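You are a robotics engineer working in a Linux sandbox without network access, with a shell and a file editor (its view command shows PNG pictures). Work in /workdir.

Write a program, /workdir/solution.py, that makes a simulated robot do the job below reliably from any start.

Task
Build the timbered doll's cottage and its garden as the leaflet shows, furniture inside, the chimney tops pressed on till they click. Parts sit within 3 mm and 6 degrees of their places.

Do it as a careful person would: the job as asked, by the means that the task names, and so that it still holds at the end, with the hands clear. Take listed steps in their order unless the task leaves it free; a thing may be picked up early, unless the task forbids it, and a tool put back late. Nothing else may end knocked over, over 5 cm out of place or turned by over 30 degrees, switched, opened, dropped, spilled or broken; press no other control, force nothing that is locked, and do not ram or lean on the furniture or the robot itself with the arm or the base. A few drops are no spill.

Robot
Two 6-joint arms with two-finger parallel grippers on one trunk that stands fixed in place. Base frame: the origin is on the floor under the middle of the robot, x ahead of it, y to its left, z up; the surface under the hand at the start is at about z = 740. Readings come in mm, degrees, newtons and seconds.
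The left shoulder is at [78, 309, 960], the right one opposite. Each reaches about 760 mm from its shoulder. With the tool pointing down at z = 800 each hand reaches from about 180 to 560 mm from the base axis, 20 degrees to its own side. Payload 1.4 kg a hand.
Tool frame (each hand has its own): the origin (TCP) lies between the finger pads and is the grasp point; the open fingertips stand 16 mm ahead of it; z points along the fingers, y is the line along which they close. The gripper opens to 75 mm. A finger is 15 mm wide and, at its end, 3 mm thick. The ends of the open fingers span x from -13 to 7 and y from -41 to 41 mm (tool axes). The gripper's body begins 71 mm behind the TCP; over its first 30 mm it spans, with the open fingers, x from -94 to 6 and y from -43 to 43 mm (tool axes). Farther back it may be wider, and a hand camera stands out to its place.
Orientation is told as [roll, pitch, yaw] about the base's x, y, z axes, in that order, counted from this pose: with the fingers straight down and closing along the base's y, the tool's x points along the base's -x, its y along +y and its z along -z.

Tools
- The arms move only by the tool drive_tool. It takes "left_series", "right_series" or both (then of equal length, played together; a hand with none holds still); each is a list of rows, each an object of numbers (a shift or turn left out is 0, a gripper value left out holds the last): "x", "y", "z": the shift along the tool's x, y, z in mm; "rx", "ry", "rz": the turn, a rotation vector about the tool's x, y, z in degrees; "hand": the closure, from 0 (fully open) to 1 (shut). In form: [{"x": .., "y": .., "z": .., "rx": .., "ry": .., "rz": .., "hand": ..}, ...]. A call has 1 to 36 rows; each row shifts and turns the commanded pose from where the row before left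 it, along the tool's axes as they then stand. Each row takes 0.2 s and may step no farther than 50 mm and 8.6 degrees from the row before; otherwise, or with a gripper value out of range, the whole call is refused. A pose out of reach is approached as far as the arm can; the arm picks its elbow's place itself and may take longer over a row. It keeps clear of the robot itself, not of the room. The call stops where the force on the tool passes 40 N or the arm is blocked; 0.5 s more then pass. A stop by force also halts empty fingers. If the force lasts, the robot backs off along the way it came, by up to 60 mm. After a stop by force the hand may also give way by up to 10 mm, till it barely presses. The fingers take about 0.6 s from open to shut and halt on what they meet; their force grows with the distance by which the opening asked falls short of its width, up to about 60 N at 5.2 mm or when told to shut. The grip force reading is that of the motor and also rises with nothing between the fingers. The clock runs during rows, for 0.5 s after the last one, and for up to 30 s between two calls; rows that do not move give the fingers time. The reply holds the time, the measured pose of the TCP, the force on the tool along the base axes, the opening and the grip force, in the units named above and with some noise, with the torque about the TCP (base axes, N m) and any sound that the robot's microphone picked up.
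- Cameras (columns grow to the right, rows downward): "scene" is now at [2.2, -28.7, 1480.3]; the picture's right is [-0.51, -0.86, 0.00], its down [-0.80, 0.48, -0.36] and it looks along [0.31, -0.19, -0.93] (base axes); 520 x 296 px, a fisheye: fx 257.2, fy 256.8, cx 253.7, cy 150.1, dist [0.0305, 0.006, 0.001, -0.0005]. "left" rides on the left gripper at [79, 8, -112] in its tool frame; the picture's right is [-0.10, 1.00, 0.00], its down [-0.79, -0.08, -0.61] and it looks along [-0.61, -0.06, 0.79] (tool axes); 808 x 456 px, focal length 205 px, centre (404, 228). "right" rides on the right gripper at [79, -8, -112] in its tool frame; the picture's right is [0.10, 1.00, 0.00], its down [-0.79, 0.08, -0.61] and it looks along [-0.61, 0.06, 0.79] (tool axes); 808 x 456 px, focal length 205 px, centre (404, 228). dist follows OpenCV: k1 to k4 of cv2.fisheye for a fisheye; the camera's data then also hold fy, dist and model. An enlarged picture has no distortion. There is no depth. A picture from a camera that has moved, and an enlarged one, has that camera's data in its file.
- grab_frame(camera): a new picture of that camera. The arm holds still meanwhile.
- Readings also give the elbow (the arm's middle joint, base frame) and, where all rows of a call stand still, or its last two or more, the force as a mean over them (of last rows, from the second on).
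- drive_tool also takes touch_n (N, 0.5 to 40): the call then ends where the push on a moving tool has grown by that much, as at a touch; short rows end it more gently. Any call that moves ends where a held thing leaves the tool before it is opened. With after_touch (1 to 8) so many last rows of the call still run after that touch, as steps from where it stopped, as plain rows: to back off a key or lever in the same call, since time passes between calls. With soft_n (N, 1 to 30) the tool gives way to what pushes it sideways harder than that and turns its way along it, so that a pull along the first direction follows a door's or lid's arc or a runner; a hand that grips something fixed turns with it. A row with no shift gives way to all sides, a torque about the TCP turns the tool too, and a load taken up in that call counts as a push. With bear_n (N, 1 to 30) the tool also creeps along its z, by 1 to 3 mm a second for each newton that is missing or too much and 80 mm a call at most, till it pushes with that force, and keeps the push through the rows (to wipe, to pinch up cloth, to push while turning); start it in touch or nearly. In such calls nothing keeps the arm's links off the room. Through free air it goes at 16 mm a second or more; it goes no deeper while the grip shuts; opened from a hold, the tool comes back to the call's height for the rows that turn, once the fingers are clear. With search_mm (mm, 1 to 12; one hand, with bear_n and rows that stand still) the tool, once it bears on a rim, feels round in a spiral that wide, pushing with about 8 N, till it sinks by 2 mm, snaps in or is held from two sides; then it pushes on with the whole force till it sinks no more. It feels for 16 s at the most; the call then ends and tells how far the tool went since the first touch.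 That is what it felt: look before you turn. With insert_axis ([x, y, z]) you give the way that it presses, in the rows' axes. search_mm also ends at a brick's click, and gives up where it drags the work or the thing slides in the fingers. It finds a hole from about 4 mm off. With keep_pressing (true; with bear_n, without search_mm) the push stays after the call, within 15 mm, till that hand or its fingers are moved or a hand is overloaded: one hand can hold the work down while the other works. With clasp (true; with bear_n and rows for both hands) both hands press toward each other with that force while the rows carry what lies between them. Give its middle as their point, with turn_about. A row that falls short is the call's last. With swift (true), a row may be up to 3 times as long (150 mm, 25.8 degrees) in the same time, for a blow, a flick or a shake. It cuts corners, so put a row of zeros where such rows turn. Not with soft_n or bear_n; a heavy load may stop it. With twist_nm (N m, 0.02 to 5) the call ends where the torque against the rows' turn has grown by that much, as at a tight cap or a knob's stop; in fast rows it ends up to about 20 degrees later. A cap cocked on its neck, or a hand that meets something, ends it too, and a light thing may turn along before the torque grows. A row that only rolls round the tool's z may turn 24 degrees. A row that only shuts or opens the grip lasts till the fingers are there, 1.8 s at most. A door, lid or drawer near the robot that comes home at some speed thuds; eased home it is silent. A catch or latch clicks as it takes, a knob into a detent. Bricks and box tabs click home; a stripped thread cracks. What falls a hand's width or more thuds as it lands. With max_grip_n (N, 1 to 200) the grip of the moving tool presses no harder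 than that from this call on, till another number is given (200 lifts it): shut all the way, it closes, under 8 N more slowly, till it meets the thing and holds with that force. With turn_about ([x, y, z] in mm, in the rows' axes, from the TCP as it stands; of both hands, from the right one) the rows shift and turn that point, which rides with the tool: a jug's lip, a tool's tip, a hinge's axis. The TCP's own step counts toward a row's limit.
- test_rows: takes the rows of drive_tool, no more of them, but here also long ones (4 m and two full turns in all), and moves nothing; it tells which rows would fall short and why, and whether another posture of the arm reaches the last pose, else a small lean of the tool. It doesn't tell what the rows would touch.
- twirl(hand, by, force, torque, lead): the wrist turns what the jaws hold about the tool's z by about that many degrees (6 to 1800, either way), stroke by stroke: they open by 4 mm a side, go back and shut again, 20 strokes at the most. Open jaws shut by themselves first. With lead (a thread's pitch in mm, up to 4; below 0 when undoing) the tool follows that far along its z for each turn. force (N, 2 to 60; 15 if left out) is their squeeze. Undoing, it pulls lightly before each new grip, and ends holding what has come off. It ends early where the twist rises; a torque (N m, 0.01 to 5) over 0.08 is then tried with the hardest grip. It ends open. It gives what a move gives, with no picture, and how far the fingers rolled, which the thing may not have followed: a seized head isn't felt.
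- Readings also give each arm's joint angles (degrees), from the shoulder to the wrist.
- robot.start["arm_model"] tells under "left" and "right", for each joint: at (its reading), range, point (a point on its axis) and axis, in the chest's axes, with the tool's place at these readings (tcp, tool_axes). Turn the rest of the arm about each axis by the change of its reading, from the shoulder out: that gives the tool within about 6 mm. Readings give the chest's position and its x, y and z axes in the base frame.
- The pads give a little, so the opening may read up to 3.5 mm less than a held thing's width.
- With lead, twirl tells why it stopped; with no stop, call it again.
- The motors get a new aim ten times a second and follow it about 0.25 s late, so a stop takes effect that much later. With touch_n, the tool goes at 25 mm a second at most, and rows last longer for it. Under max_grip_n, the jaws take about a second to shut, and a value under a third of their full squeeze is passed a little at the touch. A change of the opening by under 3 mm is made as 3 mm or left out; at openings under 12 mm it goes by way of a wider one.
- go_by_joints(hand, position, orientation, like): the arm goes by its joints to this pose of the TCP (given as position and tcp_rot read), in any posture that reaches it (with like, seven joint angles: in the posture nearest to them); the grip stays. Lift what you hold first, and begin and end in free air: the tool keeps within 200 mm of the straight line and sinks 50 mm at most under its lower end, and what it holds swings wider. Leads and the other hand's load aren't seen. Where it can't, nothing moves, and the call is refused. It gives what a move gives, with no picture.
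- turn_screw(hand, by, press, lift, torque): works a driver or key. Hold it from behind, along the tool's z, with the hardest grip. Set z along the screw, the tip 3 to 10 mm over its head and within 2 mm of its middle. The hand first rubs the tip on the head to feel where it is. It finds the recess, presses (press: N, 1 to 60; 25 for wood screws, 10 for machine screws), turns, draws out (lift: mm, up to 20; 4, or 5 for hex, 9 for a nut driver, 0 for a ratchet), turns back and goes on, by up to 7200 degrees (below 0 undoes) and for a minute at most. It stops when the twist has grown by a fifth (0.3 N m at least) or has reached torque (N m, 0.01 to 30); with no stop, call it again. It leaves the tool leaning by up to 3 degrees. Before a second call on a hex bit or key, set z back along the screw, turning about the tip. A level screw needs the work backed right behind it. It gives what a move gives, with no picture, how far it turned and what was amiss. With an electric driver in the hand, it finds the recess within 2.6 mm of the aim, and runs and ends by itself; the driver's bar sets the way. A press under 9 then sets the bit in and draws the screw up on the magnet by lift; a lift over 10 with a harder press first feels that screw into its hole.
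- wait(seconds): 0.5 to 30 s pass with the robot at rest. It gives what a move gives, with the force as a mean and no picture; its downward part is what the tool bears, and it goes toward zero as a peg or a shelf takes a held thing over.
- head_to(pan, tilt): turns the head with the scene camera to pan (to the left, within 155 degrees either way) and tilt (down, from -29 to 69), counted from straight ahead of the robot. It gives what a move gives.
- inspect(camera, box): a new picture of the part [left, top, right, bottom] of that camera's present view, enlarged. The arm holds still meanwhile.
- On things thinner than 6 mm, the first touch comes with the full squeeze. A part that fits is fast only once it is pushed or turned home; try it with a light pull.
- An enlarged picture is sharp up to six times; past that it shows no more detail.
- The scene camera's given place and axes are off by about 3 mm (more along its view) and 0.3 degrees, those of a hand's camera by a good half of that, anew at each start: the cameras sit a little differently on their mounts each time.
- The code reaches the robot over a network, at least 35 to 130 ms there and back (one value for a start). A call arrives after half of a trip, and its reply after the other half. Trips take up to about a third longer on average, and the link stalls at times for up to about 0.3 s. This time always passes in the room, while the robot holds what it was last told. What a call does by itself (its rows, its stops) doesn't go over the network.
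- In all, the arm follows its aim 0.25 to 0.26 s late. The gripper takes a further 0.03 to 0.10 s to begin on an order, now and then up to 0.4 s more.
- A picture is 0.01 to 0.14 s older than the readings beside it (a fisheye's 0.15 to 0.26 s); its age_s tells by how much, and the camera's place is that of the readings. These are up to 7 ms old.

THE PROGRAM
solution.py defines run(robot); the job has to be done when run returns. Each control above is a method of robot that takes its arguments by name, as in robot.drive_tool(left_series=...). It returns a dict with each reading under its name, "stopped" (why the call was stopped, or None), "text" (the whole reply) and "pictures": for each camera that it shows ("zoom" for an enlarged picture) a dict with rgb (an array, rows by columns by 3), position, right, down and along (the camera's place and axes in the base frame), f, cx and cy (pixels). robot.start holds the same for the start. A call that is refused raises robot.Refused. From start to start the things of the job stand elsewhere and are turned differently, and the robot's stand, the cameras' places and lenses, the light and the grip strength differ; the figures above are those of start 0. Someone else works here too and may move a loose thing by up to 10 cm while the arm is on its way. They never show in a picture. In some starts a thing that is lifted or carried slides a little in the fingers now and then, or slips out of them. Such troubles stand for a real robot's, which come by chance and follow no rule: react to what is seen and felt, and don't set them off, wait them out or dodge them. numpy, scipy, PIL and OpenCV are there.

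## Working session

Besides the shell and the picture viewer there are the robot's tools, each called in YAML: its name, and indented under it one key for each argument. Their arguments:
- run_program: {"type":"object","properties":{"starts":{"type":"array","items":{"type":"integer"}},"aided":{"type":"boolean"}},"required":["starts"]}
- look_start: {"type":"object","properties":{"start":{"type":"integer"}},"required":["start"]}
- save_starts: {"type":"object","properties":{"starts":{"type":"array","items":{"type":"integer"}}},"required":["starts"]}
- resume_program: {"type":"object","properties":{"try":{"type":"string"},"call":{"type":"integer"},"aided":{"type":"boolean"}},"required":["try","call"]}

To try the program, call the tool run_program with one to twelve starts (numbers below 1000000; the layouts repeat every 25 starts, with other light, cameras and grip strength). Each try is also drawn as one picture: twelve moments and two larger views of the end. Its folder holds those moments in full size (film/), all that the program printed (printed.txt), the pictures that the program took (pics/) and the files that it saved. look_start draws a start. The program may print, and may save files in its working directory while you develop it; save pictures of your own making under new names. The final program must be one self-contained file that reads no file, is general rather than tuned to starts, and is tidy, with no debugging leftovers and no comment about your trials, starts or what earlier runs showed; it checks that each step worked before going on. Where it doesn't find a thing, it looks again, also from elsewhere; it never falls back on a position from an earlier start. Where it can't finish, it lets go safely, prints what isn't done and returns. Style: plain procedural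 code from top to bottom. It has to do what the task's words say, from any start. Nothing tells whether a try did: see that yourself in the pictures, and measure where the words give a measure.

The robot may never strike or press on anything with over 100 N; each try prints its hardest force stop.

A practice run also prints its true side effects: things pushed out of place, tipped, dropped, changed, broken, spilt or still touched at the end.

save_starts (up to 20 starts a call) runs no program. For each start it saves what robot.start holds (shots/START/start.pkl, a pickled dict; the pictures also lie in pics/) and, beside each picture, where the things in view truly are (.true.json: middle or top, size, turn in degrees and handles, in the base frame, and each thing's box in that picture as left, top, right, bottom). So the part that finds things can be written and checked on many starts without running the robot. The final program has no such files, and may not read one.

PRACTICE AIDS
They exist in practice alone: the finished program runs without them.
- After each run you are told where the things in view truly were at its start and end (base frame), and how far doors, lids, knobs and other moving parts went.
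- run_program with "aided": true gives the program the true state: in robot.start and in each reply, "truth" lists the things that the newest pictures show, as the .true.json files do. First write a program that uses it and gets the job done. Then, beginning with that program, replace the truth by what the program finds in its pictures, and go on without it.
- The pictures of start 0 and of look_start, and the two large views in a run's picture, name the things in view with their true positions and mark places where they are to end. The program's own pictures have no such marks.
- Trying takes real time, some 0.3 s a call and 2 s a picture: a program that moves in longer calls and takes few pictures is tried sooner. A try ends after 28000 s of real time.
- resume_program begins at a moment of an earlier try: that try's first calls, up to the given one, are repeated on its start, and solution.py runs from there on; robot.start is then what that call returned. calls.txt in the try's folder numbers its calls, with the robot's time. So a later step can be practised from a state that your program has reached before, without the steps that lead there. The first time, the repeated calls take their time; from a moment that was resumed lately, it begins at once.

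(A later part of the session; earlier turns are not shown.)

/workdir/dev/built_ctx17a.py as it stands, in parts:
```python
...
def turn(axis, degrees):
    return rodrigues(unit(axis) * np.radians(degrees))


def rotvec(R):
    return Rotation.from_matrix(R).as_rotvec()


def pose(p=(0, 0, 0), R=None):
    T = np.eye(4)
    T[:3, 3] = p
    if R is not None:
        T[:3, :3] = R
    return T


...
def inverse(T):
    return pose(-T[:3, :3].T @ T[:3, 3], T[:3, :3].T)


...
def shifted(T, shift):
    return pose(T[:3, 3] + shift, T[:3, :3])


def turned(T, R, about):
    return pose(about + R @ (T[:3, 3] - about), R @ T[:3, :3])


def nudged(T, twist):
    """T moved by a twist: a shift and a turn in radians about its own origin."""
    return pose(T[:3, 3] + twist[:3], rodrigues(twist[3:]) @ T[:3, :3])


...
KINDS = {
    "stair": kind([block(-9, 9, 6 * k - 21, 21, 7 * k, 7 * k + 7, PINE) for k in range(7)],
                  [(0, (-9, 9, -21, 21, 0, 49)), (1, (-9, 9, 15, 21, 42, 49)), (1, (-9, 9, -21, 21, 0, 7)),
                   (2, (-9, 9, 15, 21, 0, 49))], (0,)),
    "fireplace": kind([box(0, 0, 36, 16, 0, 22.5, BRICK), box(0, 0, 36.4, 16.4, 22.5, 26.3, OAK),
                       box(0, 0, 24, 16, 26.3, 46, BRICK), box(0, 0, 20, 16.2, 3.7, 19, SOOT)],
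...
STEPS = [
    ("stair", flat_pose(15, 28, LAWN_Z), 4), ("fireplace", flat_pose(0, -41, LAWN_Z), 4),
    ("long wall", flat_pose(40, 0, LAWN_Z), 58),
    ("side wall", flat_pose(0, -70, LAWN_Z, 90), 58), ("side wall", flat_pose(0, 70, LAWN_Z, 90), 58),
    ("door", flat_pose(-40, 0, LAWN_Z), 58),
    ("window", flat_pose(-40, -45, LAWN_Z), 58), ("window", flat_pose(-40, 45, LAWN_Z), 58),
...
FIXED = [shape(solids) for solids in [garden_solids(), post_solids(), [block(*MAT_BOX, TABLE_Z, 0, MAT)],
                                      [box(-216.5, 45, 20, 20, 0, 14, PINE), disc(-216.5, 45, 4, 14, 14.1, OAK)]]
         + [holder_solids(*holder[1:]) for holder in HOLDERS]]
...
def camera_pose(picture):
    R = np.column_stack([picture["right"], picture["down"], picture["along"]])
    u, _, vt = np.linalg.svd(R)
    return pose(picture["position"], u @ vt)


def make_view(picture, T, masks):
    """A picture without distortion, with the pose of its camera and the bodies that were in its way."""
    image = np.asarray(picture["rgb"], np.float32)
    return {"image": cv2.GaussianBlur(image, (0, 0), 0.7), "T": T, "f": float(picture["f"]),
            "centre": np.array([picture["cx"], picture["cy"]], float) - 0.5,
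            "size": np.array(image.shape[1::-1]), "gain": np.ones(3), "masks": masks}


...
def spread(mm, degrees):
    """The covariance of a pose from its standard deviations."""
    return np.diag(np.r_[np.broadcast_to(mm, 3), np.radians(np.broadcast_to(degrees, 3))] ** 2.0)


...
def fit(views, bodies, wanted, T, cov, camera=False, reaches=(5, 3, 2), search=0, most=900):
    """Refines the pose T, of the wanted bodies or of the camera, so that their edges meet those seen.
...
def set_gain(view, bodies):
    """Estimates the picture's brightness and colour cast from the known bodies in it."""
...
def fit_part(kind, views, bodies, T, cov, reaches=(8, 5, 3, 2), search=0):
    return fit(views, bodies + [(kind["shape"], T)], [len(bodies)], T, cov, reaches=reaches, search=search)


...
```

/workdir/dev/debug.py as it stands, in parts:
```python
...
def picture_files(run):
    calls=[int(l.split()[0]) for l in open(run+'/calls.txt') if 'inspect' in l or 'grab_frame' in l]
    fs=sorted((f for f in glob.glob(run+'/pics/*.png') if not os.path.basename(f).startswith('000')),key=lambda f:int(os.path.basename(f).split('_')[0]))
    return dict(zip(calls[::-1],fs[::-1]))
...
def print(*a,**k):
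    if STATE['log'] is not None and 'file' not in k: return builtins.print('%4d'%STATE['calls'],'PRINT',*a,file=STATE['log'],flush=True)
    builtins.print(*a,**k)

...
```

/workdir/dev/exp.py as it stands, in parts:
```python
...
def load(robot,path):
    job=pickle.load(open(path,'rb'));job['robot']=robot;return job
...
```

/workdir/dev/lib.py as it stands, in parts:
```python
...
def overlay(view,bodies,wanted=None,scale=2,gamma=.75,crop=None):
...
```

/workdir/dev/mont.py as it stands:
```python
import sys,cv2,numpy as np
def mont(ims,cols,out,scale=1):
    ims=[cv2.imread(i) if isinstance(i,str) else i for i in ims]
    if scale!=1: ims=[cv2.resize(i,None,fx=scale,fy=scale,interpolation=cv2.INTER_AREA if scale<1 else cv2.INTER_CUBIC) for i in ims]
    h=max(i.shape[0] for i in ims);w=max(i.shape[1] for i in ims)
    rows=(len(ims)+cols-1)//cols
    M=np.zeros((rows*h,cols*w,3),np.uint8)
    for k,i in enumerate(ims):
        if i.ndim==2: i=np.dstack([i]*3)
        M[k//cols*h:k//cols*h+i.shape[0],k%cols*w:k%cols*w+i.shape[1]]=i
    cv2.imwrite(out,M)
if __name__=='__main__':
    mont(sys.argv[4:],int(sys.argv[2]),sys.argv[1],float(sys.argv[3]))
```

View /workdir/v/a.png

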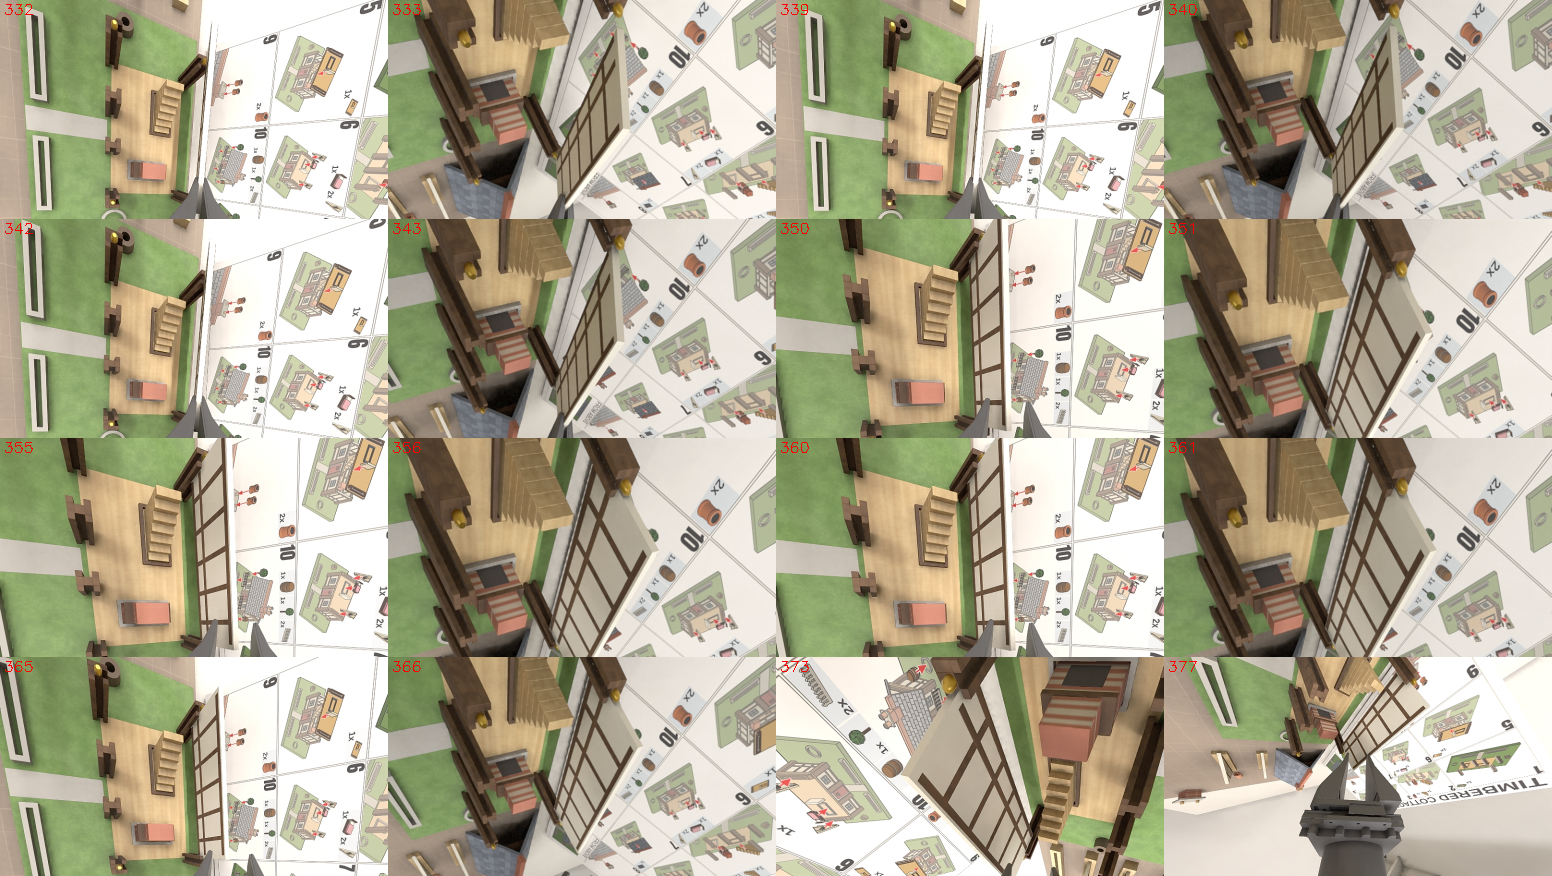

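```bash
cd /workdir; sed -n 1,125p src/g_look.py; grep -n "def fit(" -A45 src/c_see.py
```

```text
# ---------------------------------------------------------------------------
# Looking
# ---------------------------------------------------------------------------

UNSEEN = [(shape([block(TABLE_FRONT, 135, -500, 500, 0, 85, MASK)], 999), np.eye(4))]  # where parts not yet found may be


def scenery(job, without=()):
    """The kit as far as it is known; the fixed bodies come first."""
    return fixed_bodies(job) + part_bodies(job, without)


def robot_masks(job, hands=HANDS):
    return [body for hand in hands for body in arm_bodies(job["arms"][hand])] + [(TRUNK_MASK, inverse(job["kit"]))]


def set_gain(view, bodies):
    """Estimates the picture's brightness and colour cast from the known bodies in it."""
    pixels = np.mgrid[5:view["size"][0]:18, 5:view["size"][1]:18].reshape(2, -1).T.astype(float)
    depth, colour, normal = cast(bodies + view["masks"], view["T"][:3, 3], rays(view, pixels))
    known = np.isfinite(depth) & (colour[:, 0] > 0)
    if known.sum() > 20:
        view["gain"] = np.median(sample(view, pixels[known]) / lit(colour, normal[:, 2:])[known], axis=0).clip(0.15, 4)


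def zoom_box(pixels, size, least):
    """A box of the picture around pixels, shaped like least and no smaller."""
    pixels = np.clip(pixels, 0, size)
    half = np.minimum(np.array(least) / 2 * max(1.0, (np.ptp(pixels, axis=0) / least).max()), size / 2)
    middle = np.clip((pixels.min(0) + pixels.max(0)) / 2, half, size - half)
    return [int(v) for v in np.r_[middle - half, middle + half]]


def hand_picture(job, hand, points=None):
    """A view from a hand's camera, enlarged around points if there are any, as the arm's model places it."""
    arm = job["arms"][hand]
    T = camera_model(arm, arm["q"], arm["errors"])[0]
    if points is None:
        return make_view(job["robot"].grab_frame(camera=hand)["pictures"][hand], T, robot_masks(job))
    wide = dict(arm["lens"], T=T)
    box = zoom_box(project(wide, points)[0], wide["size"], wide["size"] / 6)
    return make_view(job["robot"].inspect(camera=hand, box=box)["pictures"]["zoom"], T, robot_masks(job))


def look(job, hand, points=None):
    """Takes a view with a hand's camera and places it by the fixed or built-in things in it, which teaches the arm's model.

    From a new place, a whole view goes before an enlarged one.
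    """
    arm, whole = job["arms"][hand], points is None
    if whole:
        arm["looked"] = arm["q"]
    elif np.linalg.norm((arm["q"] - arm["looked"]) * LEVERS) > 70:
        look(job, hand)
    view, bodies = hand_picture(job, hand, points), scenery(job)
    H = camera_model(arm, arm["q"], arm["errors"])[1]
    cov = H @ arm["doubt"] @ H.T + MODEL_NOISE
    set_gain(view, bodies)
    blur = view["f"] * (np.sqrt(np.trace(cov[:3, :3])) / 250 + np.sqrt(np.trace(cov[3:, 3:])))
    fits = []
    for search in (int(min(40, 2 * blur)) if blur > 5 else 0, 30)[:1 + whole]:
        if not fits or fits[0][2] < 0.7:
            fits.append(fit([view], bodies, range(len(FIXED)), view["T"], cov + spread(3, 1), True, (8, 5, 3, 2)[not search:], search))
    T, sure, view["found"] = max(fits, key=lambda result: result[2])
    trusted, built = whole, sum(part["done"] for part in job["parts"])
    if view["found"] <= 0.6 and built:
        fits += [fit([view], bodies, range(len(FIXED) + built), view["T"], cov + spread(2, 0.2), True, (8, 5, 3, 2), search)
                 for search in (0, 30)]
        trusted, (T, sure, view["found"]) = True, max(fits, key=lambda result: result[2])
    DEBUG_look(hand, view, T, sure)
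    if view["found"] > 0.55:
        learn_arm(arm, T, sure + MODEL_NOISE, trusted and view["found"] > 0.7)
        expected = camera_model(arm, arm["q"], arm["errors"])[0]
        view["T"] = nudged(T, sure @ np.linalg.solve(sure + H @ arm["doubt"] @ H.T + MODEL_NOISE, twist_between(T, expected)))
        set_gain(view, bodies)
    return view


def fisheye_pixels(picture, points):
    local = apply(inverse(camera_pose(picture)), points)
    radius = np.hypot(local[..., 0], local[..., 1]) + 1e-9
    angle = np.arctan2(radius, local[..., 2])
    bent = angle * (1 + sum(k * angle ** (2 * n + 2) for n, k in enumerate(picture["dist"])))
    return [picture["cx"], picture["cy"]] + local[..., :2] * (bent / radius)[..., None] * [picture["f"], picture["fy"]]


def scene_picture(job):
    """An enlarged view of the board's middle from the head's camera."""
    wide = job["overview"]
    pixels = fisheye_pixels(wide, apply(job["kit"], box_corners((-200, -180, 0), (70, 180, 70))))
    box = zoom_box(pixels, np.array(np.shape(wide["rgb"])[1::-1]), (86, 86))
    picture = job["robot"].inspect(camera="scene", box=box)["pictures"]["zoom"]
    view = make_view(picture, inverse(job["kit"]) @ camera_pose(picture), [])
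    set_gain(view, scenery(job))
    return view


def box_corners(low, high):
    return np.array([(x, y, z) for x in (low[0], high[0]) for y in (low[1], high[1]) for z in (low[2], high[2])], float)


def find_kit(job, pan):
    """Finds the lawn, and by it the kit's frame; tells whether that is sure."""
    robot = job["robot"]
    note_reply(job, robot.head_to(pan=pan, tilt=60))
    job["overview"] = wide = robot.grab_frame(camera="scene")["pictures"]["scene"]
    grid = np.stack(np.meshgrid(np.arange(150, 900, 3.0), np.arange(-500, 500, 3.0), [762.0], indexing="ij"), -1)[:, :, 0]
    plan = cv2.remap(np.asarray(wide["rgb"], np.float32), fisheye_pixels(wide, grid).astype(np.float32), None, cv2.INTER_LINEAR)
    green = np.log(plan[..., 1] + 10) - np.log(plan[..., [0, 2]] + 10).mean(-1)
    lawn = (green > np.median(green) + 0.2).astype(np.float32)
    score = 2 * cv2.boxFilter(lawn, -1, (83, 57), normalize=False) - cv2.boxFilter(lawn, -1, (95, 69), normalize=False)
    job["kit"] = pose(grid[np.unravel_index(score.argmax(), score.shape)] + [28, 0, -LAWN_Z])
    view = scene_picture(job)
    T, _, found = fit([view], fixed_bodies(job), range(len(FIXED)), view["T"], spread(15, 1.5), True, (8, 5, 3, 2), 20)
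    job["kit"] = job["kit"] @ view["T"] @ inverse(T)
    for arm in job["arms"].values():
        arm["kit"] = inverse(job["kit"])
    DEBUG("kit %.2f" % found, job["kit"][:3, 3])
    return found > 0.4


def resting_on(job, part):
    """Whether a part rests on the "base", on the "board", or on neither."""
193:def fit(views, bodies, wanted, T, cov, camera=False, reaches=(5, 3, 2), search=0, most=900):
194-    """Refines the pose T, of the wanted bodies or of the camera, so that their edges meet those seen.
195-
196-    Returns the pose, its covariance and the share of the edges that were found.
197-    """
198-    prior, information = T, np.linalg.inv(cov)
199-    bodies, views = list(bodies), list(views)
200-    for stage, reach in enumerate(([search] if search else []) + list(reaches)):
201-        if camera:
202-            views = [dict(view, T=T) for view in views]
203-        else:
204-            for index in wanted:
205-                bodies[index] = (bodies[index][0], T)
206-        groups = []
207-        for view in views:
208-            edges = visible_edges(view, bodies, wanted, 3.0, most)
209-            if len(edges["at"]) < 6:
210-                continue
211-            points = edge_points(edges, bodies)
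212-            pixel = project(view, points)[0]
213-            g = edge_gradient(view, points, edges["normal"])
214-            J = np.c_[g, np.cross(points - T[:3, 3], g)] * (-1 if camera else 1)
215-            slack = view_slack(view, T[:3, 3]) * (len(views) > 1)
216-            if search and stage == 0:
217-                offset = edges["normal"] @ best_shift(view, edges, pixel, reach)
218-                groups.append((J, np.tile(offset[:, None], 3), np.full((len(J), 3), 0.2), slack))
219-            else:
220-                groups.append((J, *edge_matches(view, edges, pixel, reach), slack))
221-        if not groups:
222-            return prior, cov, 0.0
223-        away, twists = twist_between(prior, T), np.zeros((len(groups), 6))
224-        for sigma in np.geomspace(reach * 0.9, max(0.7, reach * 0.3), 6):
225-            told, met = [], []
226-            for (J, offset, quality, slack), own in zip(groups, twists):
227-                residual, weight = pick_matches(offset, quality, J @ own, sigma)
228-                weighted = J.T * weight / (1.5 * max(1.0, sigma)) ** 2
229-                damping = np.linalg.inv(np.eye(6) + weighted @ J @ slack)
230-                told.append((damping @ weighted @ J, damping @ weighted @ (residual + J @ own), slack))
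231-                met.append((weight > 0.08) & (np.abs(residual) < 1.2))
232-            normal_matrix = information + sum(A for A, _, _ in told)
233-            twist = np.linalg.solve(normal_matrix, sum(b for _, b, _ in told) - information @ away)
234-            twists = [twist + slack @ (b - A @ twist) for A, b, slack in told]
235-        T = nudged(T, twist)
236-    return T, np.linalg.inv(normal_matrix), float(np.concatenate(met).mean())
```

```bash
cd /workdir; grep -n "^def " dev/lib.py src/z_*.py 2>/dev/null | cut -c1-150; cat runs/064_start200/pics/365_zoom.json; sed -n 189,261p src/b_kit.py; grep -n "def make_view" -A16 src/c_see.py
```

```text
dev/lib.py:5:def render(view,bodies,step=1):
dev/lib.py:9:def bgr(im,gamma=1): return np.ascontiguousarray((255*(np.clip(im,0,255)/255.)**gamma).astype(np.uint8)[...,::-1])
dev/lib.py:10:def overlay(view,bodies,wanted=None,scale=2,gamma=.75,crop=None):
dev/lib.py:23:def ortho(views,z,x0,x1,y0,y1,s=2.,grid=50):
dev/lib.py:36:def planeview(view,T,a,b,c,val,ra,rb,s=6.,grid=10,gamma=.6):
# A stage cannot be begun before those below it are finished; the ground floor is stage 0.
STAGES = {"loft": 1, "cot": 2, "gable": 2, "roof": 3, "chimney": 4, "pot": 5, "barrel": 6, "tree": 6, "fence": 6}
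BEARERS = {"cot": "loft", "gable": "loft", "chimney": "roof", "pot": "chimney"}

# The holders that are fixed to the mat: what they are made for, their place, the slot's length and depth.
HOLDERS = [("long wall", 33.6, 232, 134, 13), ("side wall", -70.4, 200, 74, 13), ("side wall", -18.4, 200, 74, 13),
           ("door", -18.4, 320, 34, 13), ("window", -70.4, 320, 44, 13), ("window", -122.4, 182, 44, 13),
           ("gable", -126.4, -215, 60, 7.8), ("gable", -74.4, -215, 60, 7.8),
           ("fence", -156.4, 55, 62, 9.8), ("fence", -156.4, -55, 62, 9.8)]

# What is not to be moved, yet may slide: the cottage's base, and the board with its holders.
FIXED = [shape(solids) for solids in [garden_solids(), post_solids(), [block(*MAT_BOX, TABLE_Z, 0, MAT)],
                                      [box(-216.5, 45, 20, 20, 0, 14, PINE), disc(-216.5, 45, 4, 14, 14.1, OAK)]]
         + [holder_solids(*holder[1:]) for holder in HOLDERS]]
SLIDERS = {"base": range(2), "board": range(2, len(FIXED))}


# ---------------------------------------------------------------------------
# The robot's own shape
# ---------------------------------------------------------------------------

# Sections of a finger: z, its rear edge and its thickness. The front edge is straight.
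FINGER = [(16, -5, 1.9), (8, -13, 3.2), (-4, -23.5, 5.2), (-16, -33.5, 8.5), (-30, -47.5, 14.5),
          (-42, -62, 19.5), (-52, -90, 23.5), (-62, -94, 23.5)]
FINGER_FRONT = 6.3


def finger_solids(side, colour, grow=0.0):
    sections = [[(x, side * y, z + grow) for x in (rear - grow, FINGER_FRONT + grow) for y in (-grow, thick + grow)]
                for z, rear, thick in FINGER]
    return [solid(a + b, colour) for a, b in zip(sections, sections[1:])] + [
        block(-94, FINGER_FRONT, 0, side * 24, -70, -62, colour)]


PALM = [block(-96, 7, -44, 44, -84, -61, MASK), disc(-44, 0, 31, -175, -84, MASK, 12),
        block(-96, -72, -16, 16, -105, -84, MASK), block(-15, 75, -14, 14, -126, -114, MASK),
        block(70, 102, -23, 23, -135, -102, MASK)]
LINKS = [block(-42, 42, -45, 45, 85, 309, MASK), block(-55, 55, -45, 45, -45, 292, MASK),
         block(-88, 35, -42, 42, -38, 106, MASK)]
WRIST = np.array([-44, 0, -166.3])

FINGER_SHAPES = [shape(finger_solids(side, STEEL)[:-1]) for side in (-1, 1)]
FINGER_MASKS = [shape(finger_solids(side, MASK, 0.7), 50) for side in (-1, 1)]
PALM_MASK, LINK_MASKS = shape(PALM, 50), [shape([link], 50) for link in LINKS]
FINGER_SKIN = np.r_[skin(finger_solids(1, MASK)[:3], 2.5), skin(finger_solids(1, MASK)[3:], 7)]
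PALM_SKIN, LINK_SKINS = skin(PALM, 16), [skin([link], 40) for link in LINKS]
HAND_CORNERS = np.array([[x, side * y, z, 1] for side in (-1, 1) for x, y, z in
                         ((6, 4, 16), (-5, 4, 16), (-94, 40, -58), (100, 22, -104), (-44, 45, -200))])
# What the robot keeps clear of itself: the hulls of the fingers, the palm, and the camera with some room.
FINGER_HULL = skin([solid(np.concatenate([piece["points"] for piece in finger_solids(1, MASK)]), MASK)], 9) + 0.01 * Y
HAND_HULL = np.r_[FINGER_HULL, FINGER_HULL * [1, -1, 1], skin(PALM[:-1] + [block(62, 110, -31, 31, -143, -94, MASK)], 18)]
HULL_OPENS = np.outer(np.sign(HAND_HULL[:, 1]) * (np.arange(len(HAND_HULL)) < 2 * len(FINGER_HULL)), Y / 2)
FINGER_SWEEP = np.concatenate([skin(finger_solids(1, MASK)[k:k + 2], spacing) for k, spacing in ((0, 3.5), (2, 7), (4, 11))])
FINGER_SWEEP[:, 1] += np.where(FINGER_SWEEP[:, 1] > 0.5, 3, 0.1)
FINGER_SWEEP = np.r_[FINGER_SWEEP, FINGER_SWEEP * [1, -1, 1]]
PALM_SWEEP = np.r_[PALM_SKIN, skin(PALM, 40) - 35 * Z]
HAND_OUTLINE = np.array([(x, side * y, z) for side in (-1, 1) for z in (16, 10, 4, -3, -10, -18, -27, -38, -50, -62)
                         for x in np.linspace(np.interp(z, *np.array(FINGER)[::-1, :2].T), FINGER_FRONT, 3)
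                         for y in (0.1, 6 + np.interp(z, *np.array(FINGER)[::-1, ::2].T))]
                        + [(x, y, z) for x, z in ((-96, -84), (-75, -175), (7, -84), (102, -102), (102, -135), (60, -114)) for y in (-20, 20)])

# Where the arms must not go: the table, the leaning leaflet behind the mat, and the room's right side.
# Parts may lie before the leaflet's ends, so only a hand that takes them may go there.
EASEL = [solid([(x, y, z) for y in (-half, half) for x, z in ((front, TABLE_Z), (240, 270), (400, 270), (400, TABLE_Z))], MASK)
         for half, front in ((170, 78), (290, 145), (290, 78))]
LEAFLET, AROUND_LEAFLET = shape(EASEL[:2], 999), shape(EASEL[2:], 999)
ROOM = shape([block(TABLE_FRONT, 900, -900, 900, -200, TABLE_Z, MASK), block(-900, 900, -900, -665, -200, 900, MASK)] + EASEL[:2], 999)
# The roof slides at a touch, so hands at work in the garden give it more room.
EAVES = shape([solid([(s * x, y, ROOF_Z + z) for s in (-1, 1) for y in (-88, 88) for x, z in ((62, 0), (62, 6), (8, 72))], MASK)], 999)
# The robot's platform, the mast of its head and the feet of its arms, in the base frame.
TRUNK, TRUNK_MASK = (shape([block(-300, 160 + more, -420, 420, 785, 856 + more, MASK), block(-300, 130, -420, 420, 500, 785, MASK),
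                            block(-300, 40, -70, 70, 842, 1600, MASK)] + [disc(60, y, 48, 842, 985, MASK, 12) for y in (-300, 300)], 999)
                     for more in (0, 12))
14:def make_view(picture, T, masks):
15-    """A picture without distortion, with the pose of its camera and the bodies that were in its way."""
16-    image = np.asarray(picture["rgb"], np.float32)
17-    return {"image": cv2.GaussianBlur(image, (0, 0), 0.7), "T": T, "f": float(picture["f"]),
18-            "centre": np.array([picture["cx"], picture["cy"]], float) - 0.5,
19-            "size": np.array(image.shape[1::-1]), "gain": np.ones(3), "masks": masks}
20-
21-
22-def project(view, points):
23-    """Pixels and depths of points."""
24-    local = apply(inverse(view["T"]), points)
25-    depth = np.maximum(local[..., 2], 1e-3)
26-    return view["centre"] + view["f"] * local[..., :2] / depth[..., None], local[..., 2]
27-
28-
29-def rays(view, pixels):
30-    """Directions through pixels, scaled to unit depth."""cat: runs/064_start200/pics/365_zoom.json: No such file or directory
```

```bash
cd /workdir; grep -rn "def picture_files" -A14 dev/*.py src/* | grep -v bench | cut -d- -f3- | head -20; ls src dev/*.py | tr '\n' ' '; ls runs/064_start200/pics | grep -E "^(2[01][0-9])_" | tr '\n' ' ' | cut -c1-400; grep -n "def wall_solids" -A22 src/b_kit.py; grep -n "def post_solids" -A25 src/b_kit.py
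```

```text
dev/debug.py:33:def picture_files(run):
    calls=[int(l.split()[0]) for l in open(run+'/calls.txt') if 'inspect' in l or 'grab_frame' in l]
    fs=sorted((f for f in glob.glob(run+'/pics/*.png') if not os.path.basename(f).startswith('000')),key=lambda f:int(os.path.basename(f).split('_')[0]))
    return dict(zip(calls[::-1],fs[::-1]))
def load_case(path):
    c=pickle.load(open(path,'rb'));S=_shapes();run=os.path.dirname(os.path.dirname(os.path.abspath(path)))
    c['bodies']=[(S[n],T) for n,T in c['bodies']]
    for v in c['views']:
        v['masks']=[(S[n],T) for n,T in v.get('masks',[])]
        v['image']=cv2.GaussianBlur(cv2.imread(picture_files(run)[v['call']])[...,::-1].astype(np.float32),(0,0),.7)
    return c
def case_picture(c,T=None,scale=1,full=False):
    B=c['bodies']+[(KINDS[c['kind']]['shape'],c['T'] if T is None else T)]
    return [overlay(v,B,None if full else [len(B)-1],scale=scale) for v in c['views']]
def DEBUG_save(job,tag):
dev/batch.py dev/bench.py dev/build.py dev/built_ctx11a.py dev/built_ctx17a.py dev/case.py dev/debug.py dev/e1.py dev/ed.py dev/exp.py dev/explore.py dev/f1.py dev/f2.py dev/f3.py dev/f4.py dev/f5.py dev/f6.py dev/f7.py dev/f8.py dev/f9.py dev/fitmodel.py dev/kin.py dev/lib.py dev/looks.py dev/mini.py dev/mont.py dev/names.py dev/near.py dev/pics.py dev/plot.py dev/pmodel.py dev/refit.py dev/show.py dev/stack.py dev/sum.py dev/t.py dev/t2.py dev/whole.py dev/world.py dev/x1.py dev/x2.py dev/x3.py dev/x3a.py dev/x4.py  src: a_geom.py b_kit.py c_see.py d_arm.py e_plan.py e_route.py f_move.py g_look.py h_find.py i_work.py y_run.py 204_zoom.json 204_zoom.png 205_zoom.json 205_zoom.png 213_zoom.json 213_zoom.png 214_zoom.json 214_zoom.png 218_zoom.json 218_zoom.png 219_zoom.json 219_zoom.png 
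53:def wall_solids(length, studs=(), sill=True):
54-    end = length / 2 - 3.5
55-    return ([box(0, 0, 4, length, 2, 57.6, PLASTER), foot(4, length, 1, 2, PLASTER), painted(-end, end, 52, 56, BEAM)]
56-            + [painted(-end, end, z, z + 4, BEAM) for z in (2, 16) if sill]
57-            + [painted(y - 1.9, y + 1.9, 6, 52, BEAM) for y in studs])
58-
59-
60-def gable_solids():
61-    return [prism([(-41, 8), (41, 8), (0, 49)], -2, 2, PLASTER), box(0, 0, 4, 60, 1, 8, PLASTER), foot(4, 60, 0.6, 1, PLASTER),
62-            painted(-14, 14, 30.8, 34, BEAM), painted(-37, 37, 8, 11.4, BEAM)]
63-
64-
65-def fence_solids():
66-    outline = [(-2.05, 10), (2.05, 10), (-2.05, 25.8), (2.05, 25.8), (0, 28.8)]
67-    return ([box(0, 0, 4, 62, 1, 10, WHITE), foot(4, 62, 0.6, 1, WHITE), box(0, 0, 3, 60, 18.8, 21.3, WHITE)]
68-            + [prism([(7.03 * k + y, z) for y, z in outline], -2, 2, WHITE) for k in range(-4, 5)])
69-
70-
71-def loft_solids():
72-    solids = [box(0, 0, 96, 156, 0, 5, PINE), box(0, 0, 40, 5, 5, 29, PLASTER)] + frame(0, 33, 22, 38, 3, 3, 5, 8, BLUE)
73-    for y in (-70, 70):
74-        solids += [box(0, y + s * 3.95, 61.2, 3.1, 5, 13, OAK) for s in (-1, 1)]
75-        solids += [solid([(s * x, y + dy, z) for dy in (-5.5, 5.5)
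92:def post_solids():
93-    solids = []
94-    for sx in (-1, 1):
95-        for sy in (-1, 1):
96-            pieces = ((-2.5, 6, -2.5, 6), (-6, -2.5, 2.5, 6), (2.5, 6, -6, -2.5), (-6, -2.5, -6, -2.5))
97-            solids += [block(sx * (40 + a), sx * (40 + b), sy * (70 + c), sy * (70 + d), LAWN_Z, POST_Z, OAK)
98-                       for a, b, c, d in pieces]
99-            solids.append(disc(sx * 40, sy * 70, 2, POST_Z, POST_Z + 4, BRASS, 12))
100-        solids += [box(x, sx * 20, dx, dy, LAWN_Z, POST_Z, OAK)
101-                   for x, dx, dy in ((-44.25, 3.5, 12), (-40, 5, 5), (-35.75, 3.5, 12))]
102-    return solids
103-
104-
105-def garden_solids():
106-    z = LAWN_Z
107-    return ([box(-28, 0, 170, 250, 0, z - 0.1, GRASS), box(0, 0, 80, 140, z - 0.1, z, PINE),
108-             block(-112, -44, -11, 11, z - 0.1, z, STONE)]
109-            + frame(15, 28, 20, 44, 3, 3, z, z + 4, OAK) + frame(0, -41, 38, 18, 3, 3, z, z + 4, STONE)
110-            + [wall for y in (-52.1, 52.1) for wall in frame(-100, y, 4.6, 63.5, 3.7, 4.25, z, z + 7.9, STONE)]
111-            + ring(-36, -103, 10.9, 14.2, z, z + 4, STONE) + ring(-28, 106.2, 3.9, 8.4, z, z + 11.6, EARTH))
112-
113-
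114-def holder_solids(x, y, length, height):
115-    end = length / 2 + 7
116-    return ([box(x + s * 5.3, y, 5.8, 2 * end, 0, height, PINE) for s in (-1, 1)]
117-            + [box(x, y + s * (end - 3), 4.8, 6, 0, height, PINE) for s in (-1, 1)])
```

```bash
cd /workdir; cat > dev/raw.py <<'E'
from lib import *
import json
def raw_view(run,call,origin,bodies,prev=None):
    f=picture_files('/workdir/runs/'+run)[call];j=json.load(open(f[:-3]+'json'));j['rgb']=cv2.imread(f)[...,::-1]
    for k,a in (('f','focal'),):
        pass
    T0=inverse(pose(origin))@camera_pose(j)
    v=make_view(j,T0 if prev is None else prev@T0,[])
    best=None;dice=np.random.default_rng(0)
    for k in range(14):
        T=v['T'] if k==0 else nudged(v['T'],dice.normal(0,1,6)*np.r_[6,6,6,.04,.04,.04]*(1 if prev is None else .15))
        w=dict(v,T=T);set_gain(w,bodies)
        r=fit([w],bodies,range(len(FIXED)),T,spread(15,4),True,(8,5,3,2),40)
        r=fit([w],bodies,range(len(FIXED)),r[0],spread(5,2),True,(8,5,3,2),0)
        if best is None or r[2]>best[2]: best=r
        if best[2]>.75:break
    v['T']=best[0];v['found']=best[2];set_gain(v,bodies)
    return v,best[0]@inverse(T0)
E
cat > dev/t.py <<'E'
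from raw import *
import json
pf=picture_files('/workdir/runs/064_start200')
print(json.load(open(pf[364][:-3]+'json')))
B=[(s,np.eye(4)) for s in FIXED]+[(KINDS[n]['shape'],T) for n,T,_ in STEPS[:2]]
O=(594.4,-80,749)
V={}
v,C=raw_view('064_start200',364,O,B);print(v['found']);V[364]=v
for c in (365,342,350,360):
    V[c],_=raw_view('064_start200',c,O,B,C);print(c,V[c]['found'])
v,C=raw_view('064_start200',377,O,B);print(v['found']);V[377]=v
for c in (378,366,343,351,361):
    V[c],_=raw_view('064_start200',c,O,B,C);print(c,V[c]['found'])
pickle.dump(V,open('v/V200.pkl','wb'))
E
time python3 dev/t.py 2>&1 | tail -16 | cut -c1-400
```

```text
{'position': [564.8, -129.7, 1011.3], 'right': [0.888, -0.0549, 0.4565], 'down': [-0.1367, -0.9794, 0.1482], 'along': [0.439, -0.194, -0.8773], 'f': 205.0, 'cx': 404.0, 'cy': 228.0, 'age_s': 0.045}
0.7549811523963382
365 0.8223140495867769
342 0.8634730538922155
350 0.7230246389124894
360 0.7094307561597282
0.8721023181454837
378 0.7010050251256281
366 0.800978792822186
343 0.7998084291187739
351 0.8471177944862155
361 0.8272841051314143
real	0m20.225s
user	0m19.757s
sys	0m0.460s
```

```bash
cd /workdir; cat > dev/t.py <<'E'
from raw import *
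V=pickle.load(open('v/V200.pkl','rb'))
B=[(s,np.eye(4)) for s in FIXED]+[(KINDS[n]['shape'],T) for n,T,_ in STEPS[:2]]
kind=KINDS['long wall'];goal=STEPS[2][1];ims=[]
for pair in ((342,343),(350,351),(360,361),(365,366)):
    views=[V[c] for c in pair];res=[]
    for up in range(0,60,4):
        for lean in (0,8,-8,-25,25):
            T=turned(shifted(goal,up*Z),turn(Y,lean),goal[:3,3]+58*Z)
            if lean and up<30: continue
            r=fit_part(kind,views,B,T,spread(2,2),(14,8,5,3,2));res.append((r[2],up,lean,r[0]))
    res.sort(key=lambda r:-r[0])
    for f,up,lean,T in res[:4]: print(pair,'%.2f'%f,up,lean,(T[:3,3]-goal[:3,3]).round(1),np.degrees(rotvec(T[:3,:3])).round(1))
    ims+=[overlay(v,B+[(kind['shape'],res[0][3])],[len(B)],scale=1) for v in views]
mont([cv2.resize(i,None,fx=.5,fy=.5) for i in ims],4,'/workdir/v/a.png',1)
E
time python3 dev/t.py 2>&1 | tail -16 | cut -c1-400
```

```text
(342, 343) 0.82 56 -25 [ 1.2  0.2 54.8] [  0.2 -24.3  -0. ]
(342, 343) 0.80 48 -25 [ 1.5 -0.4 54.4] [  0.2 -24.3  -0. ]
(342, 343) 0.79 52 -25 [ 1.4 -0.1 54.6] [  0.2 -24.3  -0. ]
(342, 343) 0.54 36 -25 [ 7.3 -0.5 41.6] [  0.4 -23.9   0. ]
(350, 351) 0.95 44 -8 [ 0.4 -0.8 39. ] [-3.6 -1.8  0. ]
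(350, 351) 0.95 36 0 [ 0.4 -0.8 38.9] [-3.6 -1.7  0. ]
(350, 351) 0.95 36 -8 [ 0.5 -0.8 38.9] [-3.6 -1.8  0. ]
(350, 351) 0.95 40 -8 [ 0.4 -0.8 39. ] [-3.6 -1.8  0. ]
(360, 361) 0.94 32 0 [-0.2 -0.7 38.8] [-3.3  1.4  0.2]
(360, 361) 0.94 36 0 [-0.2 -0.7 38.8] [-3.3  1.4  0.2]
(360, 361) 0.94 36 -8 [-0.2 -0.7 38.8] [-3.3  1.3  0.2]
(360, 361) 0.94 32 -8 [-0.2 -0.7 38.7] [-3.3  1.3  0.2]
(365, 366) 0.91 32 -8 [-0.1 -0.8 38.7] [-3.3  1.3  0.2]
(365, 366) 0.91 32 0 [-0.1 -0.8 38.7] [-3.3  1.4  0.1]
(365, 366) 0.91 36 -8 [-0.1 -0.8 38.7] [-3.4  1.3  0.1]
(365, 366) 0.91 32 8 [-0.1 -0.8 38.7] [-3.4  1.4  0.1]
real	0m42.277s
user	0m38.085s
sys	0m4.183s
```

```bash
cd /workdir; sed -n 135,436p src/e_route.py | grep -n "^def " ; grep -n "def plan_nudge" -A48 src/e_route.py; grep -n "def arm_fits" -A22 src/e_route.py; grep -n "def stances" -A36 src/e_route.py;  grep -n "def trunk_costs" -A12 src/e_route.py; grep -n "def rise_at" -A10 src/e_route.py; grep -n "def bad_luck" -A8 src/e_route.py; grep -n "def finger_points" -A6 src/e_plan.py; grep -n "def clearance" -A14 src/e_plan.py; grep -n "def surroundings" -A12 src/e_plan.py; grep -n "def goal_of" -B10 -A12 src/*.py | cut -d- -f3-
```

```text
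1:def trunk_room(aims, widths):
12:def trunk_costs(arm, tools, widths):
19:def room_costs(tools, widths, grounds):
32:def stances(arm, grips, poses, rise, grounds=None, slants=SQUARE):
58:def goal_stances(job, part, arm, grips, grounds):
76:def resting_places(job, kind, ground, rests):
91:def handover_costs(kind, grips):
106:def meeting_pose(job, giver, given, taken, width):
127:def some_of(grips, k):
131:def held_grip(part):
135:def rise_at(part, T):
140:def arm_fits(job, part, hand, tool):
148:def bad_luck(part, hand, tools):
157:def joined(some, others):
161:def next_leg(job, part):
172:def pick_costs(job, part, grips, grounds):
183:def plan_route(job, part, grips, thorough):
260:def ways_out(job, part):
275:def plan_nudge(job, part, hand):
409:def plan_nudge(job, part, hand):
410-    """The pose from which shut fingertips can push a part out of a place where no grip fits, and the shift; or None."""
411-    kind, arm, dice = KINDS[part["kind"]], job["arms"][hand], job["dice"]
412-    points, middle = apply(part["T"], kind["skin"]), apply(part["T"], kind["middle"])
413-    before, after = widened(ground_of(job)), widened(ground_of(job, [part]))
414-    frames = np.tile(pose(middle), (200000, 1, 1))
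415-    frames[:, :3, :3] = Rotation.from_quat(dice.normal(size=(len(frames), 4))).as_matrix()
416-    frames = backed(frames[frames[:, 2, 2] < -0.55], 16)
417-    frames = frames[np.isfinite(rough_joints(arm, frames)[1])]
418-    for way in ways_out(job, part)[:4] if len(frames) else ():
419-        axes = np.array([unit(way), np.cross(Z, unit(way)), Z])
420-        local = (points - middle) @ axes.T
421-        rear, floor, height = local[np.abs(local[:, 1]) < 10, 0].min(), local[:, 2].min(), np.ptp(local[:, 2])
422-        shifts = np.linspace(0, 1.25, 7)[:, None] * way
423-        options = []
424-        for _ in range(80):
425-            tools, offsets = dice.choice(frames, 3000), dice.uniform((-22, -10, 0.45 * height), (-5, 10, 0.8 * height), (3000, 3))
426-            tools[:, :3, 3] += (offsets + [rear, 0, floor]) @ axes
427-            cost = 6 * (1 + tools[:, 2, 2]) + np.abs(offsets) @ [0.1, 0.3, 0.2]
428-            for shift in shifts:
429-                tools, cost = tools[np.isfinite(cost)], cost[np.isfinite(cost)]
430-                cost += room_costs(pose(shift) @ tools, np.zeros(len(tools)), after if shift.any() else before)
431-                cost += sum(rough_joints(arm, pose(shift + rise * Z) @ tools)[1] for rise in (0, 40)) / len(shifts)
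432-            options += [(cost[k], tools[k]) for k in np.argsort(cost)[:1] if np.isfinite(cost[k])]
433-        for _, tool in sorted(options, key=lambda option: option[0]):
434-            if all(arm_fits(job, part, hand, shifted(tool, shift)) for shift in shifts[::3]):
435-                return tool, shifts[-1]
436-    return None
274:def arm_fits(job, part, hand, tool):
275-    """Whether the arm's links are clear with its tool there. A plan leaves some room for how the part comes to be held."""
276-    arm = job["arms"][hand]
277-    T, P, A, _ = true_chain(arm, joints_for(arm, tool), np.zeros(6))
278-    around = surroundings(job, hand, [part], other_arm=False)
279-    return all(clearance(around, apply(L, link), 15) > (8 if arm["held"] is part else 12) for L, link in zip(link_poses(T, P, A), LINK_SKINS))
280-
281-
282-def bad_luck(part, hand, tools):
283-    """What speaks against tool poses that are like those which have been tried before."""
284-    cost = np.zeros(len(tools))
285-    for tried_hand, tried in part["tried"]:
286-        unlike = np.linalg.norm(tools[:, :3, 3] - tried[:3, 3], axis=1) / 15 + np.linalg.norm(tools[:, :3, :3] - tried[:3, :3], axis=(1, 2))
287-        cost += 1.5 * np.clip(1 - unlike, 0, 1) * (tried_hand == hand)
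288-    return cost
289-
290-
291-def joined(some, others):
292-    return {name: np.concatenate([some[name], others[name]]) for name in some}
293-
294-
295-def next_leg(job, part):
296-    """The best next thing to do with a part: to "take" it, or else to bring it to the "goal", "table" or other "hand"."""
166:def stances(arm, grips, poses, rise, grounds=None, slants=SQUARE):
167-    """For each grip the least cost of holding a part at one of the poses, which pose that is, and the pads' slant."""
168-    square = (poses[None] @ grips["G"][:, None]).reshape(-1, 4, 4)
169-    pads, widths = spread_out(poses, grips["pad"]).transpose(1, 0, 2).reshape(-1, 3), np.repeat(grips["width"], len(poses))
170-    tools, cost, slant = square.copy(), np.full(len(square), np.inf), np.zeros((len(square), 2))
171-    k = np.flatnonzero(square[:, 2, 2] < 0.2)
172-    for lean, skew, extra in slants:
173-        k = k[(cost[k] > extra + 4) & (np.abs(square[k, 2, 1]) < (0.1 if extra else 0.55))]
174-        if len(k):
175-            tried = slanted(square[k], pads[k], lean, skew)
176-            # Skewed fingers that lie flat would squeeze a part out over their edges.
177-            costs = reach_costs(arm, tried, rise) + extra + (skew / 6) ** 2 * (1 / (tried[:, 2, 2] ** 2 + 0.01) - 0.99)
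178-            if grounds is not None:
179-                hopeful = np.flatnonzero(costs < cost[k])
180-                for some in np.array_split(hopeful, len(hopeful) // 500 + 1):
181-                    costs[some] += room_costs(tried[some], widths[k[some]], grounds)
182-                hopeful = np.flatnonzero(costs < cost[k])
183-                if len(hopeful):
184-                    costs[hopeful] += trunk_costs(arm, tried[hopeful], widths[k[hopeful]])
185-            better = costs < cost[k]
186-            cost[k[better]], tools[k[better]], slant[k[better]] = costs[better], tried[better], (lean, skew)
187-    which = cost.reshape(-1, len(poses)).argmin(1)
188-    best = np.arange(len(which)) * len(poses) + which
189-    return {"cost": cost[best], "T": poses[which], "lean": slant[best, 0], "skew": slant[best, 1], "tool": tools[best]}
190-
191-
192-def goal_stances(job, part, arm, grips, grounds):
193-    """Stances at a part's goal. A panel may be let go part way down its grooves, or leaning in their mouths."""
194-    kind, depth, best = KINDS[part["kind"]], part["depth"], None
195-    ways = [(depth, SQUARE, 0), (25, SQUARE, 1.5), (8, PUTTING_SLANTS, 1.5)][:3 if depth > 25 else 1]
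196-    headroom = 9 if arm["held"] is part else 16
197-    for sunk, slants, extra in ways:
198-        if best is None or (best["cost"] + grips["cost"]).min() > extra + 2:
199-            way = stances(arm, grips, variants(kind, shifted(goal_of(job, part), (depth - sunk) * Z)), sunk + headroom, grounds, slants)
200-            blind = 4 * np.clip(way["tool"][:, 2, :3] @ arm["mount"][:3, 2] + 0.35, 0, None)
201-            way.update(cost=way["cost"] + extra + blind + bad_luck(part, arm["hand"], way["tool"]), sunk=np.full(len(blind), sunk))
202-            if best is not None:
146:def trunk_costs(arm, tools, widths):
147-    """What speaks against tool poses that the robot will hardly let its hand take, or come to."""
148-    rooms = [trunk_room(reckoned(arm, rough_joints(arm, backed(tools, back))[0] + SHOULDER_FRICTION), widths + 12) + back / 8
149-             for back in (0, BACK_OFF)]
150-    return np.where(np.minimum(*rooms) > 2, np.clip((15 - np.minimum(*rooms)) / 3.5, 0, None) ** 2, np.inf)
151-
152-
153-def room_costs(tools, widths, grounds):
154-    """What speaks against tool poses in a height map's surroundings. The palm has to keep the widest margin."""
155-    def margins_kept(tools, points, grounds):
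156-        placed = spread_out(tools, points)
157-        cells = cells_of(placed)
158-        return sum((placed[..., 2] > ground[cells]).all(1) for ground in grounds)
269:def rise_at(part, T):
270-    """How far a part at T has to be lifted to be well free."""
271-    return 12 + (part["depth"] if gap(T, part["goal"])[0] < part["depth"] + 5 else 13)
272-
273-
274-def arm_fits(job, part, hand, tool):
275-    """Whether the arm's links are clear with its tool there. A plan leaves some room for how the part comes to be held."""
276-    arm = job["arms"][hand]
277-    T, P, A, _ = true_chain(arm, joints_for(arm, tool), np.zeros(6))
278-    around = surroundings(job, hand, [part], other_arm=False)
279-    return all(clearance(around, apply(L, link), 15) > (8 if arm["held"] is part else 12) for L, link in zip(link_poses(T, P, A), LINK_SKINS))
282:def bad_luck(part, hand, tools):
283-    """What speaks against tool poses that are like those which have been tried before."""
284-    cost = np.zeros(len(tools))
285-    for tried_hand, tried in part["tried"]:
286-        unlike = np.linalg.norm(tools[:, :3, 3] - tried[:3, 3], axis=1) / 15 + np.linalg.norm(tools[:, :3, :3] - tried[:3, :3], axis=(1, 2))
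287-        cost += 1.5 * np.clip(1 - unlike, 0, 1) * (tried_hand == hand)
288-    return cost
289-
290-
90:def finger_points(T, width, finger=FINGER_SKIN):
91-    points = finger + [0, width / 2, 0]
92-    return apply(T, np.r_[points, points * [1, -1, 1]])
93-
94-
95-def arm_clearance(arm, around, q, width, limit, load=None):
96-    """How clear the arm is at the angles q; its palm and links are given some room of their own."""
76:def clearance(around, points, limit):
77-    """The least distance from points to the obstacles, up to limit; negative inside of them."""
78-    planes, low, high = around
79-    near = np.flatnonzero((low < points.max(0) + limit).all(1) & (high > points.min(0) - limit).all(1))
80-    apart = 0.0
81-    for k in range(3):
82-        apart = apart + np.maximum(np.maximum(low[near, k] - points[:, k, None], points[:, k, None] - high[near, k]), 0) ** 2
83-    i, j = np.nonzero(apart < limit ** 2)
84-    if not len(i):
85-        return limit
86-    distance = (np.einsum("ijk,ik->ij", planes[near[j], :, :3], points[i]) + planes[near[j], :, 3]).max(1)
87-    return min(limit, np.where(apart[i, j] > 0, np.maximum(distance, np.sqrt(apart[i, j])), distance).min())
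88-
89-
90-def finger_points(T, width, finger=FINGER_SKIN):
69:def surroundings(job, hand, without=(), other_arm=True):
70-    """What an arm and its load have to keep clear of."""
71-    arm = job["arms"][hand]
72-    return obstacles(fixed_bodies(job) + [(ROOM, np.eye(4)), (TRUNK, arm["kit"])] + part_bodies(job, [arm["held"], *without])
73-                     + arm_bodies(job["arms"][other_hand(hand)]) * other_arm)
74-
75-
76-def clearance(around, points, limit):
77-    """The least distance from points to the obstacles, up to limit; negative inside of them."""
78-    planes, low, high = around
79-    near = np.flatnonzero((low < points.max(0) + limit).all(1) & (high > points.min(0) - limit).all(1))
80-    apart = 0.0
81-    for k in range(3):
def arm_bodies(arm, q=None):
    T, P, A, _ = true_chain(arm, arm["q"] if q is None else q, arm["lean"])
    return ([(PALM_MASK, T)] + list(zip(FINGER_MASKS, finger_poses(T, arm["width"])))
            + list(zip(LINK_MASKS, link_poses(T, P, A))))


def part_pose(job, part):
    return tool_of(job["arms"][part["hand"]]) @ part["in hand"] if part["hand"] else part["T"]


src/e_plan.py:35:def goal_of(job, part):
    """Where a part belongs, given how the part that takes it has come to sit."""
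    if part["kind"] not in BEARERS:
        return part["goal"]
    bearer = bearer_of(job, part)
    nominal = min(variants(KINDS[bearer["kind"]], bearer["goal"]), key=lambda T: gap(T, bearer["T"])[1])
    return bearer["T"] @ inverse(nominal) @ part["goal"]


def bearer_of(job, part):
    return next((other for other in job["parts"] if other["kind"] == BEARERS.get(part["kind"])), None)
```

```bash
cd /workdir; for d in runs/061_start*; do echo -n "$d: "; grep -E "^ *[0-9]+ +(placed|stack roof|roof )" $d/log.txt | awk '/roof take|roof goal/{r=1} r&&/placed/&&!p{p=1; printf "placed %s %s %s | ", $(NF-2),$(NF-1),$NF} /stack roof/{sub(/.*\] \[/,"",$0)} {a=$0} END{}' ; grep "stack roof" $d/log.txt | sed -E "s/.*'\] \[([^]]*)\].*/\1/" | awk '{printf "%s ", $2}'; echo; done; ls runs/061_start100; grep -n "def roof_solids" -A16 src/b_kit.py
```

```text
runs/061_start100: placed [0.66 0.56 0.45] | 2.01 1.77 1.14 1.05 3.34 1.55 0.97 0.97 2.09 
runs/061_start101: placed [-0.11 -0.2 0.43] | -1.91 -1.76 -1.66 -0.96 -1.22 -0.79 -0.77 -1.02 
runs/061_start102: placed 1.43 0.64 -0.18] | 0.27 0.14 1.97 1.77 1.76 3.01 2.58 1.51 1.42 2.28 
runs/061_start103: placed [-0.7 0.42 0.28] | 0.86 0.8 8.85 7.59 4.79 2.77 0.48 0.86 
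runs/061_start105: placed [-0.32 0.16 0.22] | -0.53 -0.5 0.09 0.14 1.73 
runs/061_start107: 
runs/061_start109: placed [0.51 0.09 0.52] | 0.64 0.76 0.79 0.78 0.7 
runs/061_start110: placed [-0.03 0.84 -0.18] | 1.51 1.48 1.26 0.95 0.86 2.27 2.29 1.94 1.42 1.21 0.76 
runs/061_start112: placed [0.16 1.18 0.45] | 1.49 1.02 0.89 1.64 0.05 0.04 0.37 
runs/061_start114: placed [-0.33 -0.04 0.16] | -0.19 -0.08 0.6 0.66 2.25 
runs/061_start116: placed [-0.19 -1.16 0.13] | -6.05 -4.79 -1.75 -0.62 0.04 0.23 0.19 0.2 
runs/061_start118: placed 0.07 -0.34 0.27] | 0.21 0.21 0.93 0.75 0.58 
calls.txt
dbg
film
film.png
job1034.pkl
job1054.pkl
job107.pkl
job1096.pkl
job1132.pkl
job1154.pkl
job1197.pkl
job1215.pkl
job1246.pkl
job1268.pkl
job1281.pkl
job1315.pkl
job1327.pkl
job1347.pkl
job136.pkl
job197.pkl
job217.pkl
job245.pkl
job278.pkl
job294.pkl
job309.pkl
job325.pkl
job385.pkl
job408.pkl
job439.pkl
job45.pkl
job462.pkl
job483.pkl
job520.pkl
job551.pkl
job566.pkl
job595.pkl
job610.pkl
job632.pkl
job652.pkl
job673.pkl
job695.pkl
job724.pkl
job747.pkl
job759.pkl
job807.pkl
job821.pkl
job843.pkl
job866.pkl
job889.pkl
job90.pkl
job911.pkl
job934.pkl
job955.pkl
job998.pkl
log.txt
moves.txt
pics
printed.txt
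solution.py
80:def roof_solids():
81-    slabs = [solid([(s * x, y, z) for y in (-82, 82) for x, z in ((57.4, 2.4), (55, 0), (0, 59.6), (0, 54.8))], SLATE)
82-             for s in (-1, 1)]
83-    peg = [(a * w, b * w - 48, z) for a in (-1, 1) for b in (-1, 1) for w, z in ((5, 69.4), (5, 76), (3.8, 78))]
84-    return slabs + [box(0, 0, 8, 163.2, 55.6, 68, TILE), box(0, -48, 20, 22, 49.6, 69.4, BRICK), solid(peg, PINE)]
85-
86-
87-def chimney_solids():
88-    pegs = [cone(0, y, 2.5, r, z0, z1, PINE, 12) for y in (-10, 10) for r, z0, z1 in ((2.5, 24, 29.4), (1.5, 29.4, 31))]
89-    return [box(0, 0, 20, 22, 0, 20, BRICK), box(0, 0, 22, 34, 20, 24, CAP)] + pegs
90-
91-
92-def post_solids():
93-    solids = []
94-    for sx in (-1, 1):
95-        for sy in (-1, 1):
96-            pieces = ((-2.5, 6, -2.5, 6), (-6, -2.5, 2.5, 6), (2.5, 6, -6, -2.5), (-6, -2.5, -6, -2.5))
```

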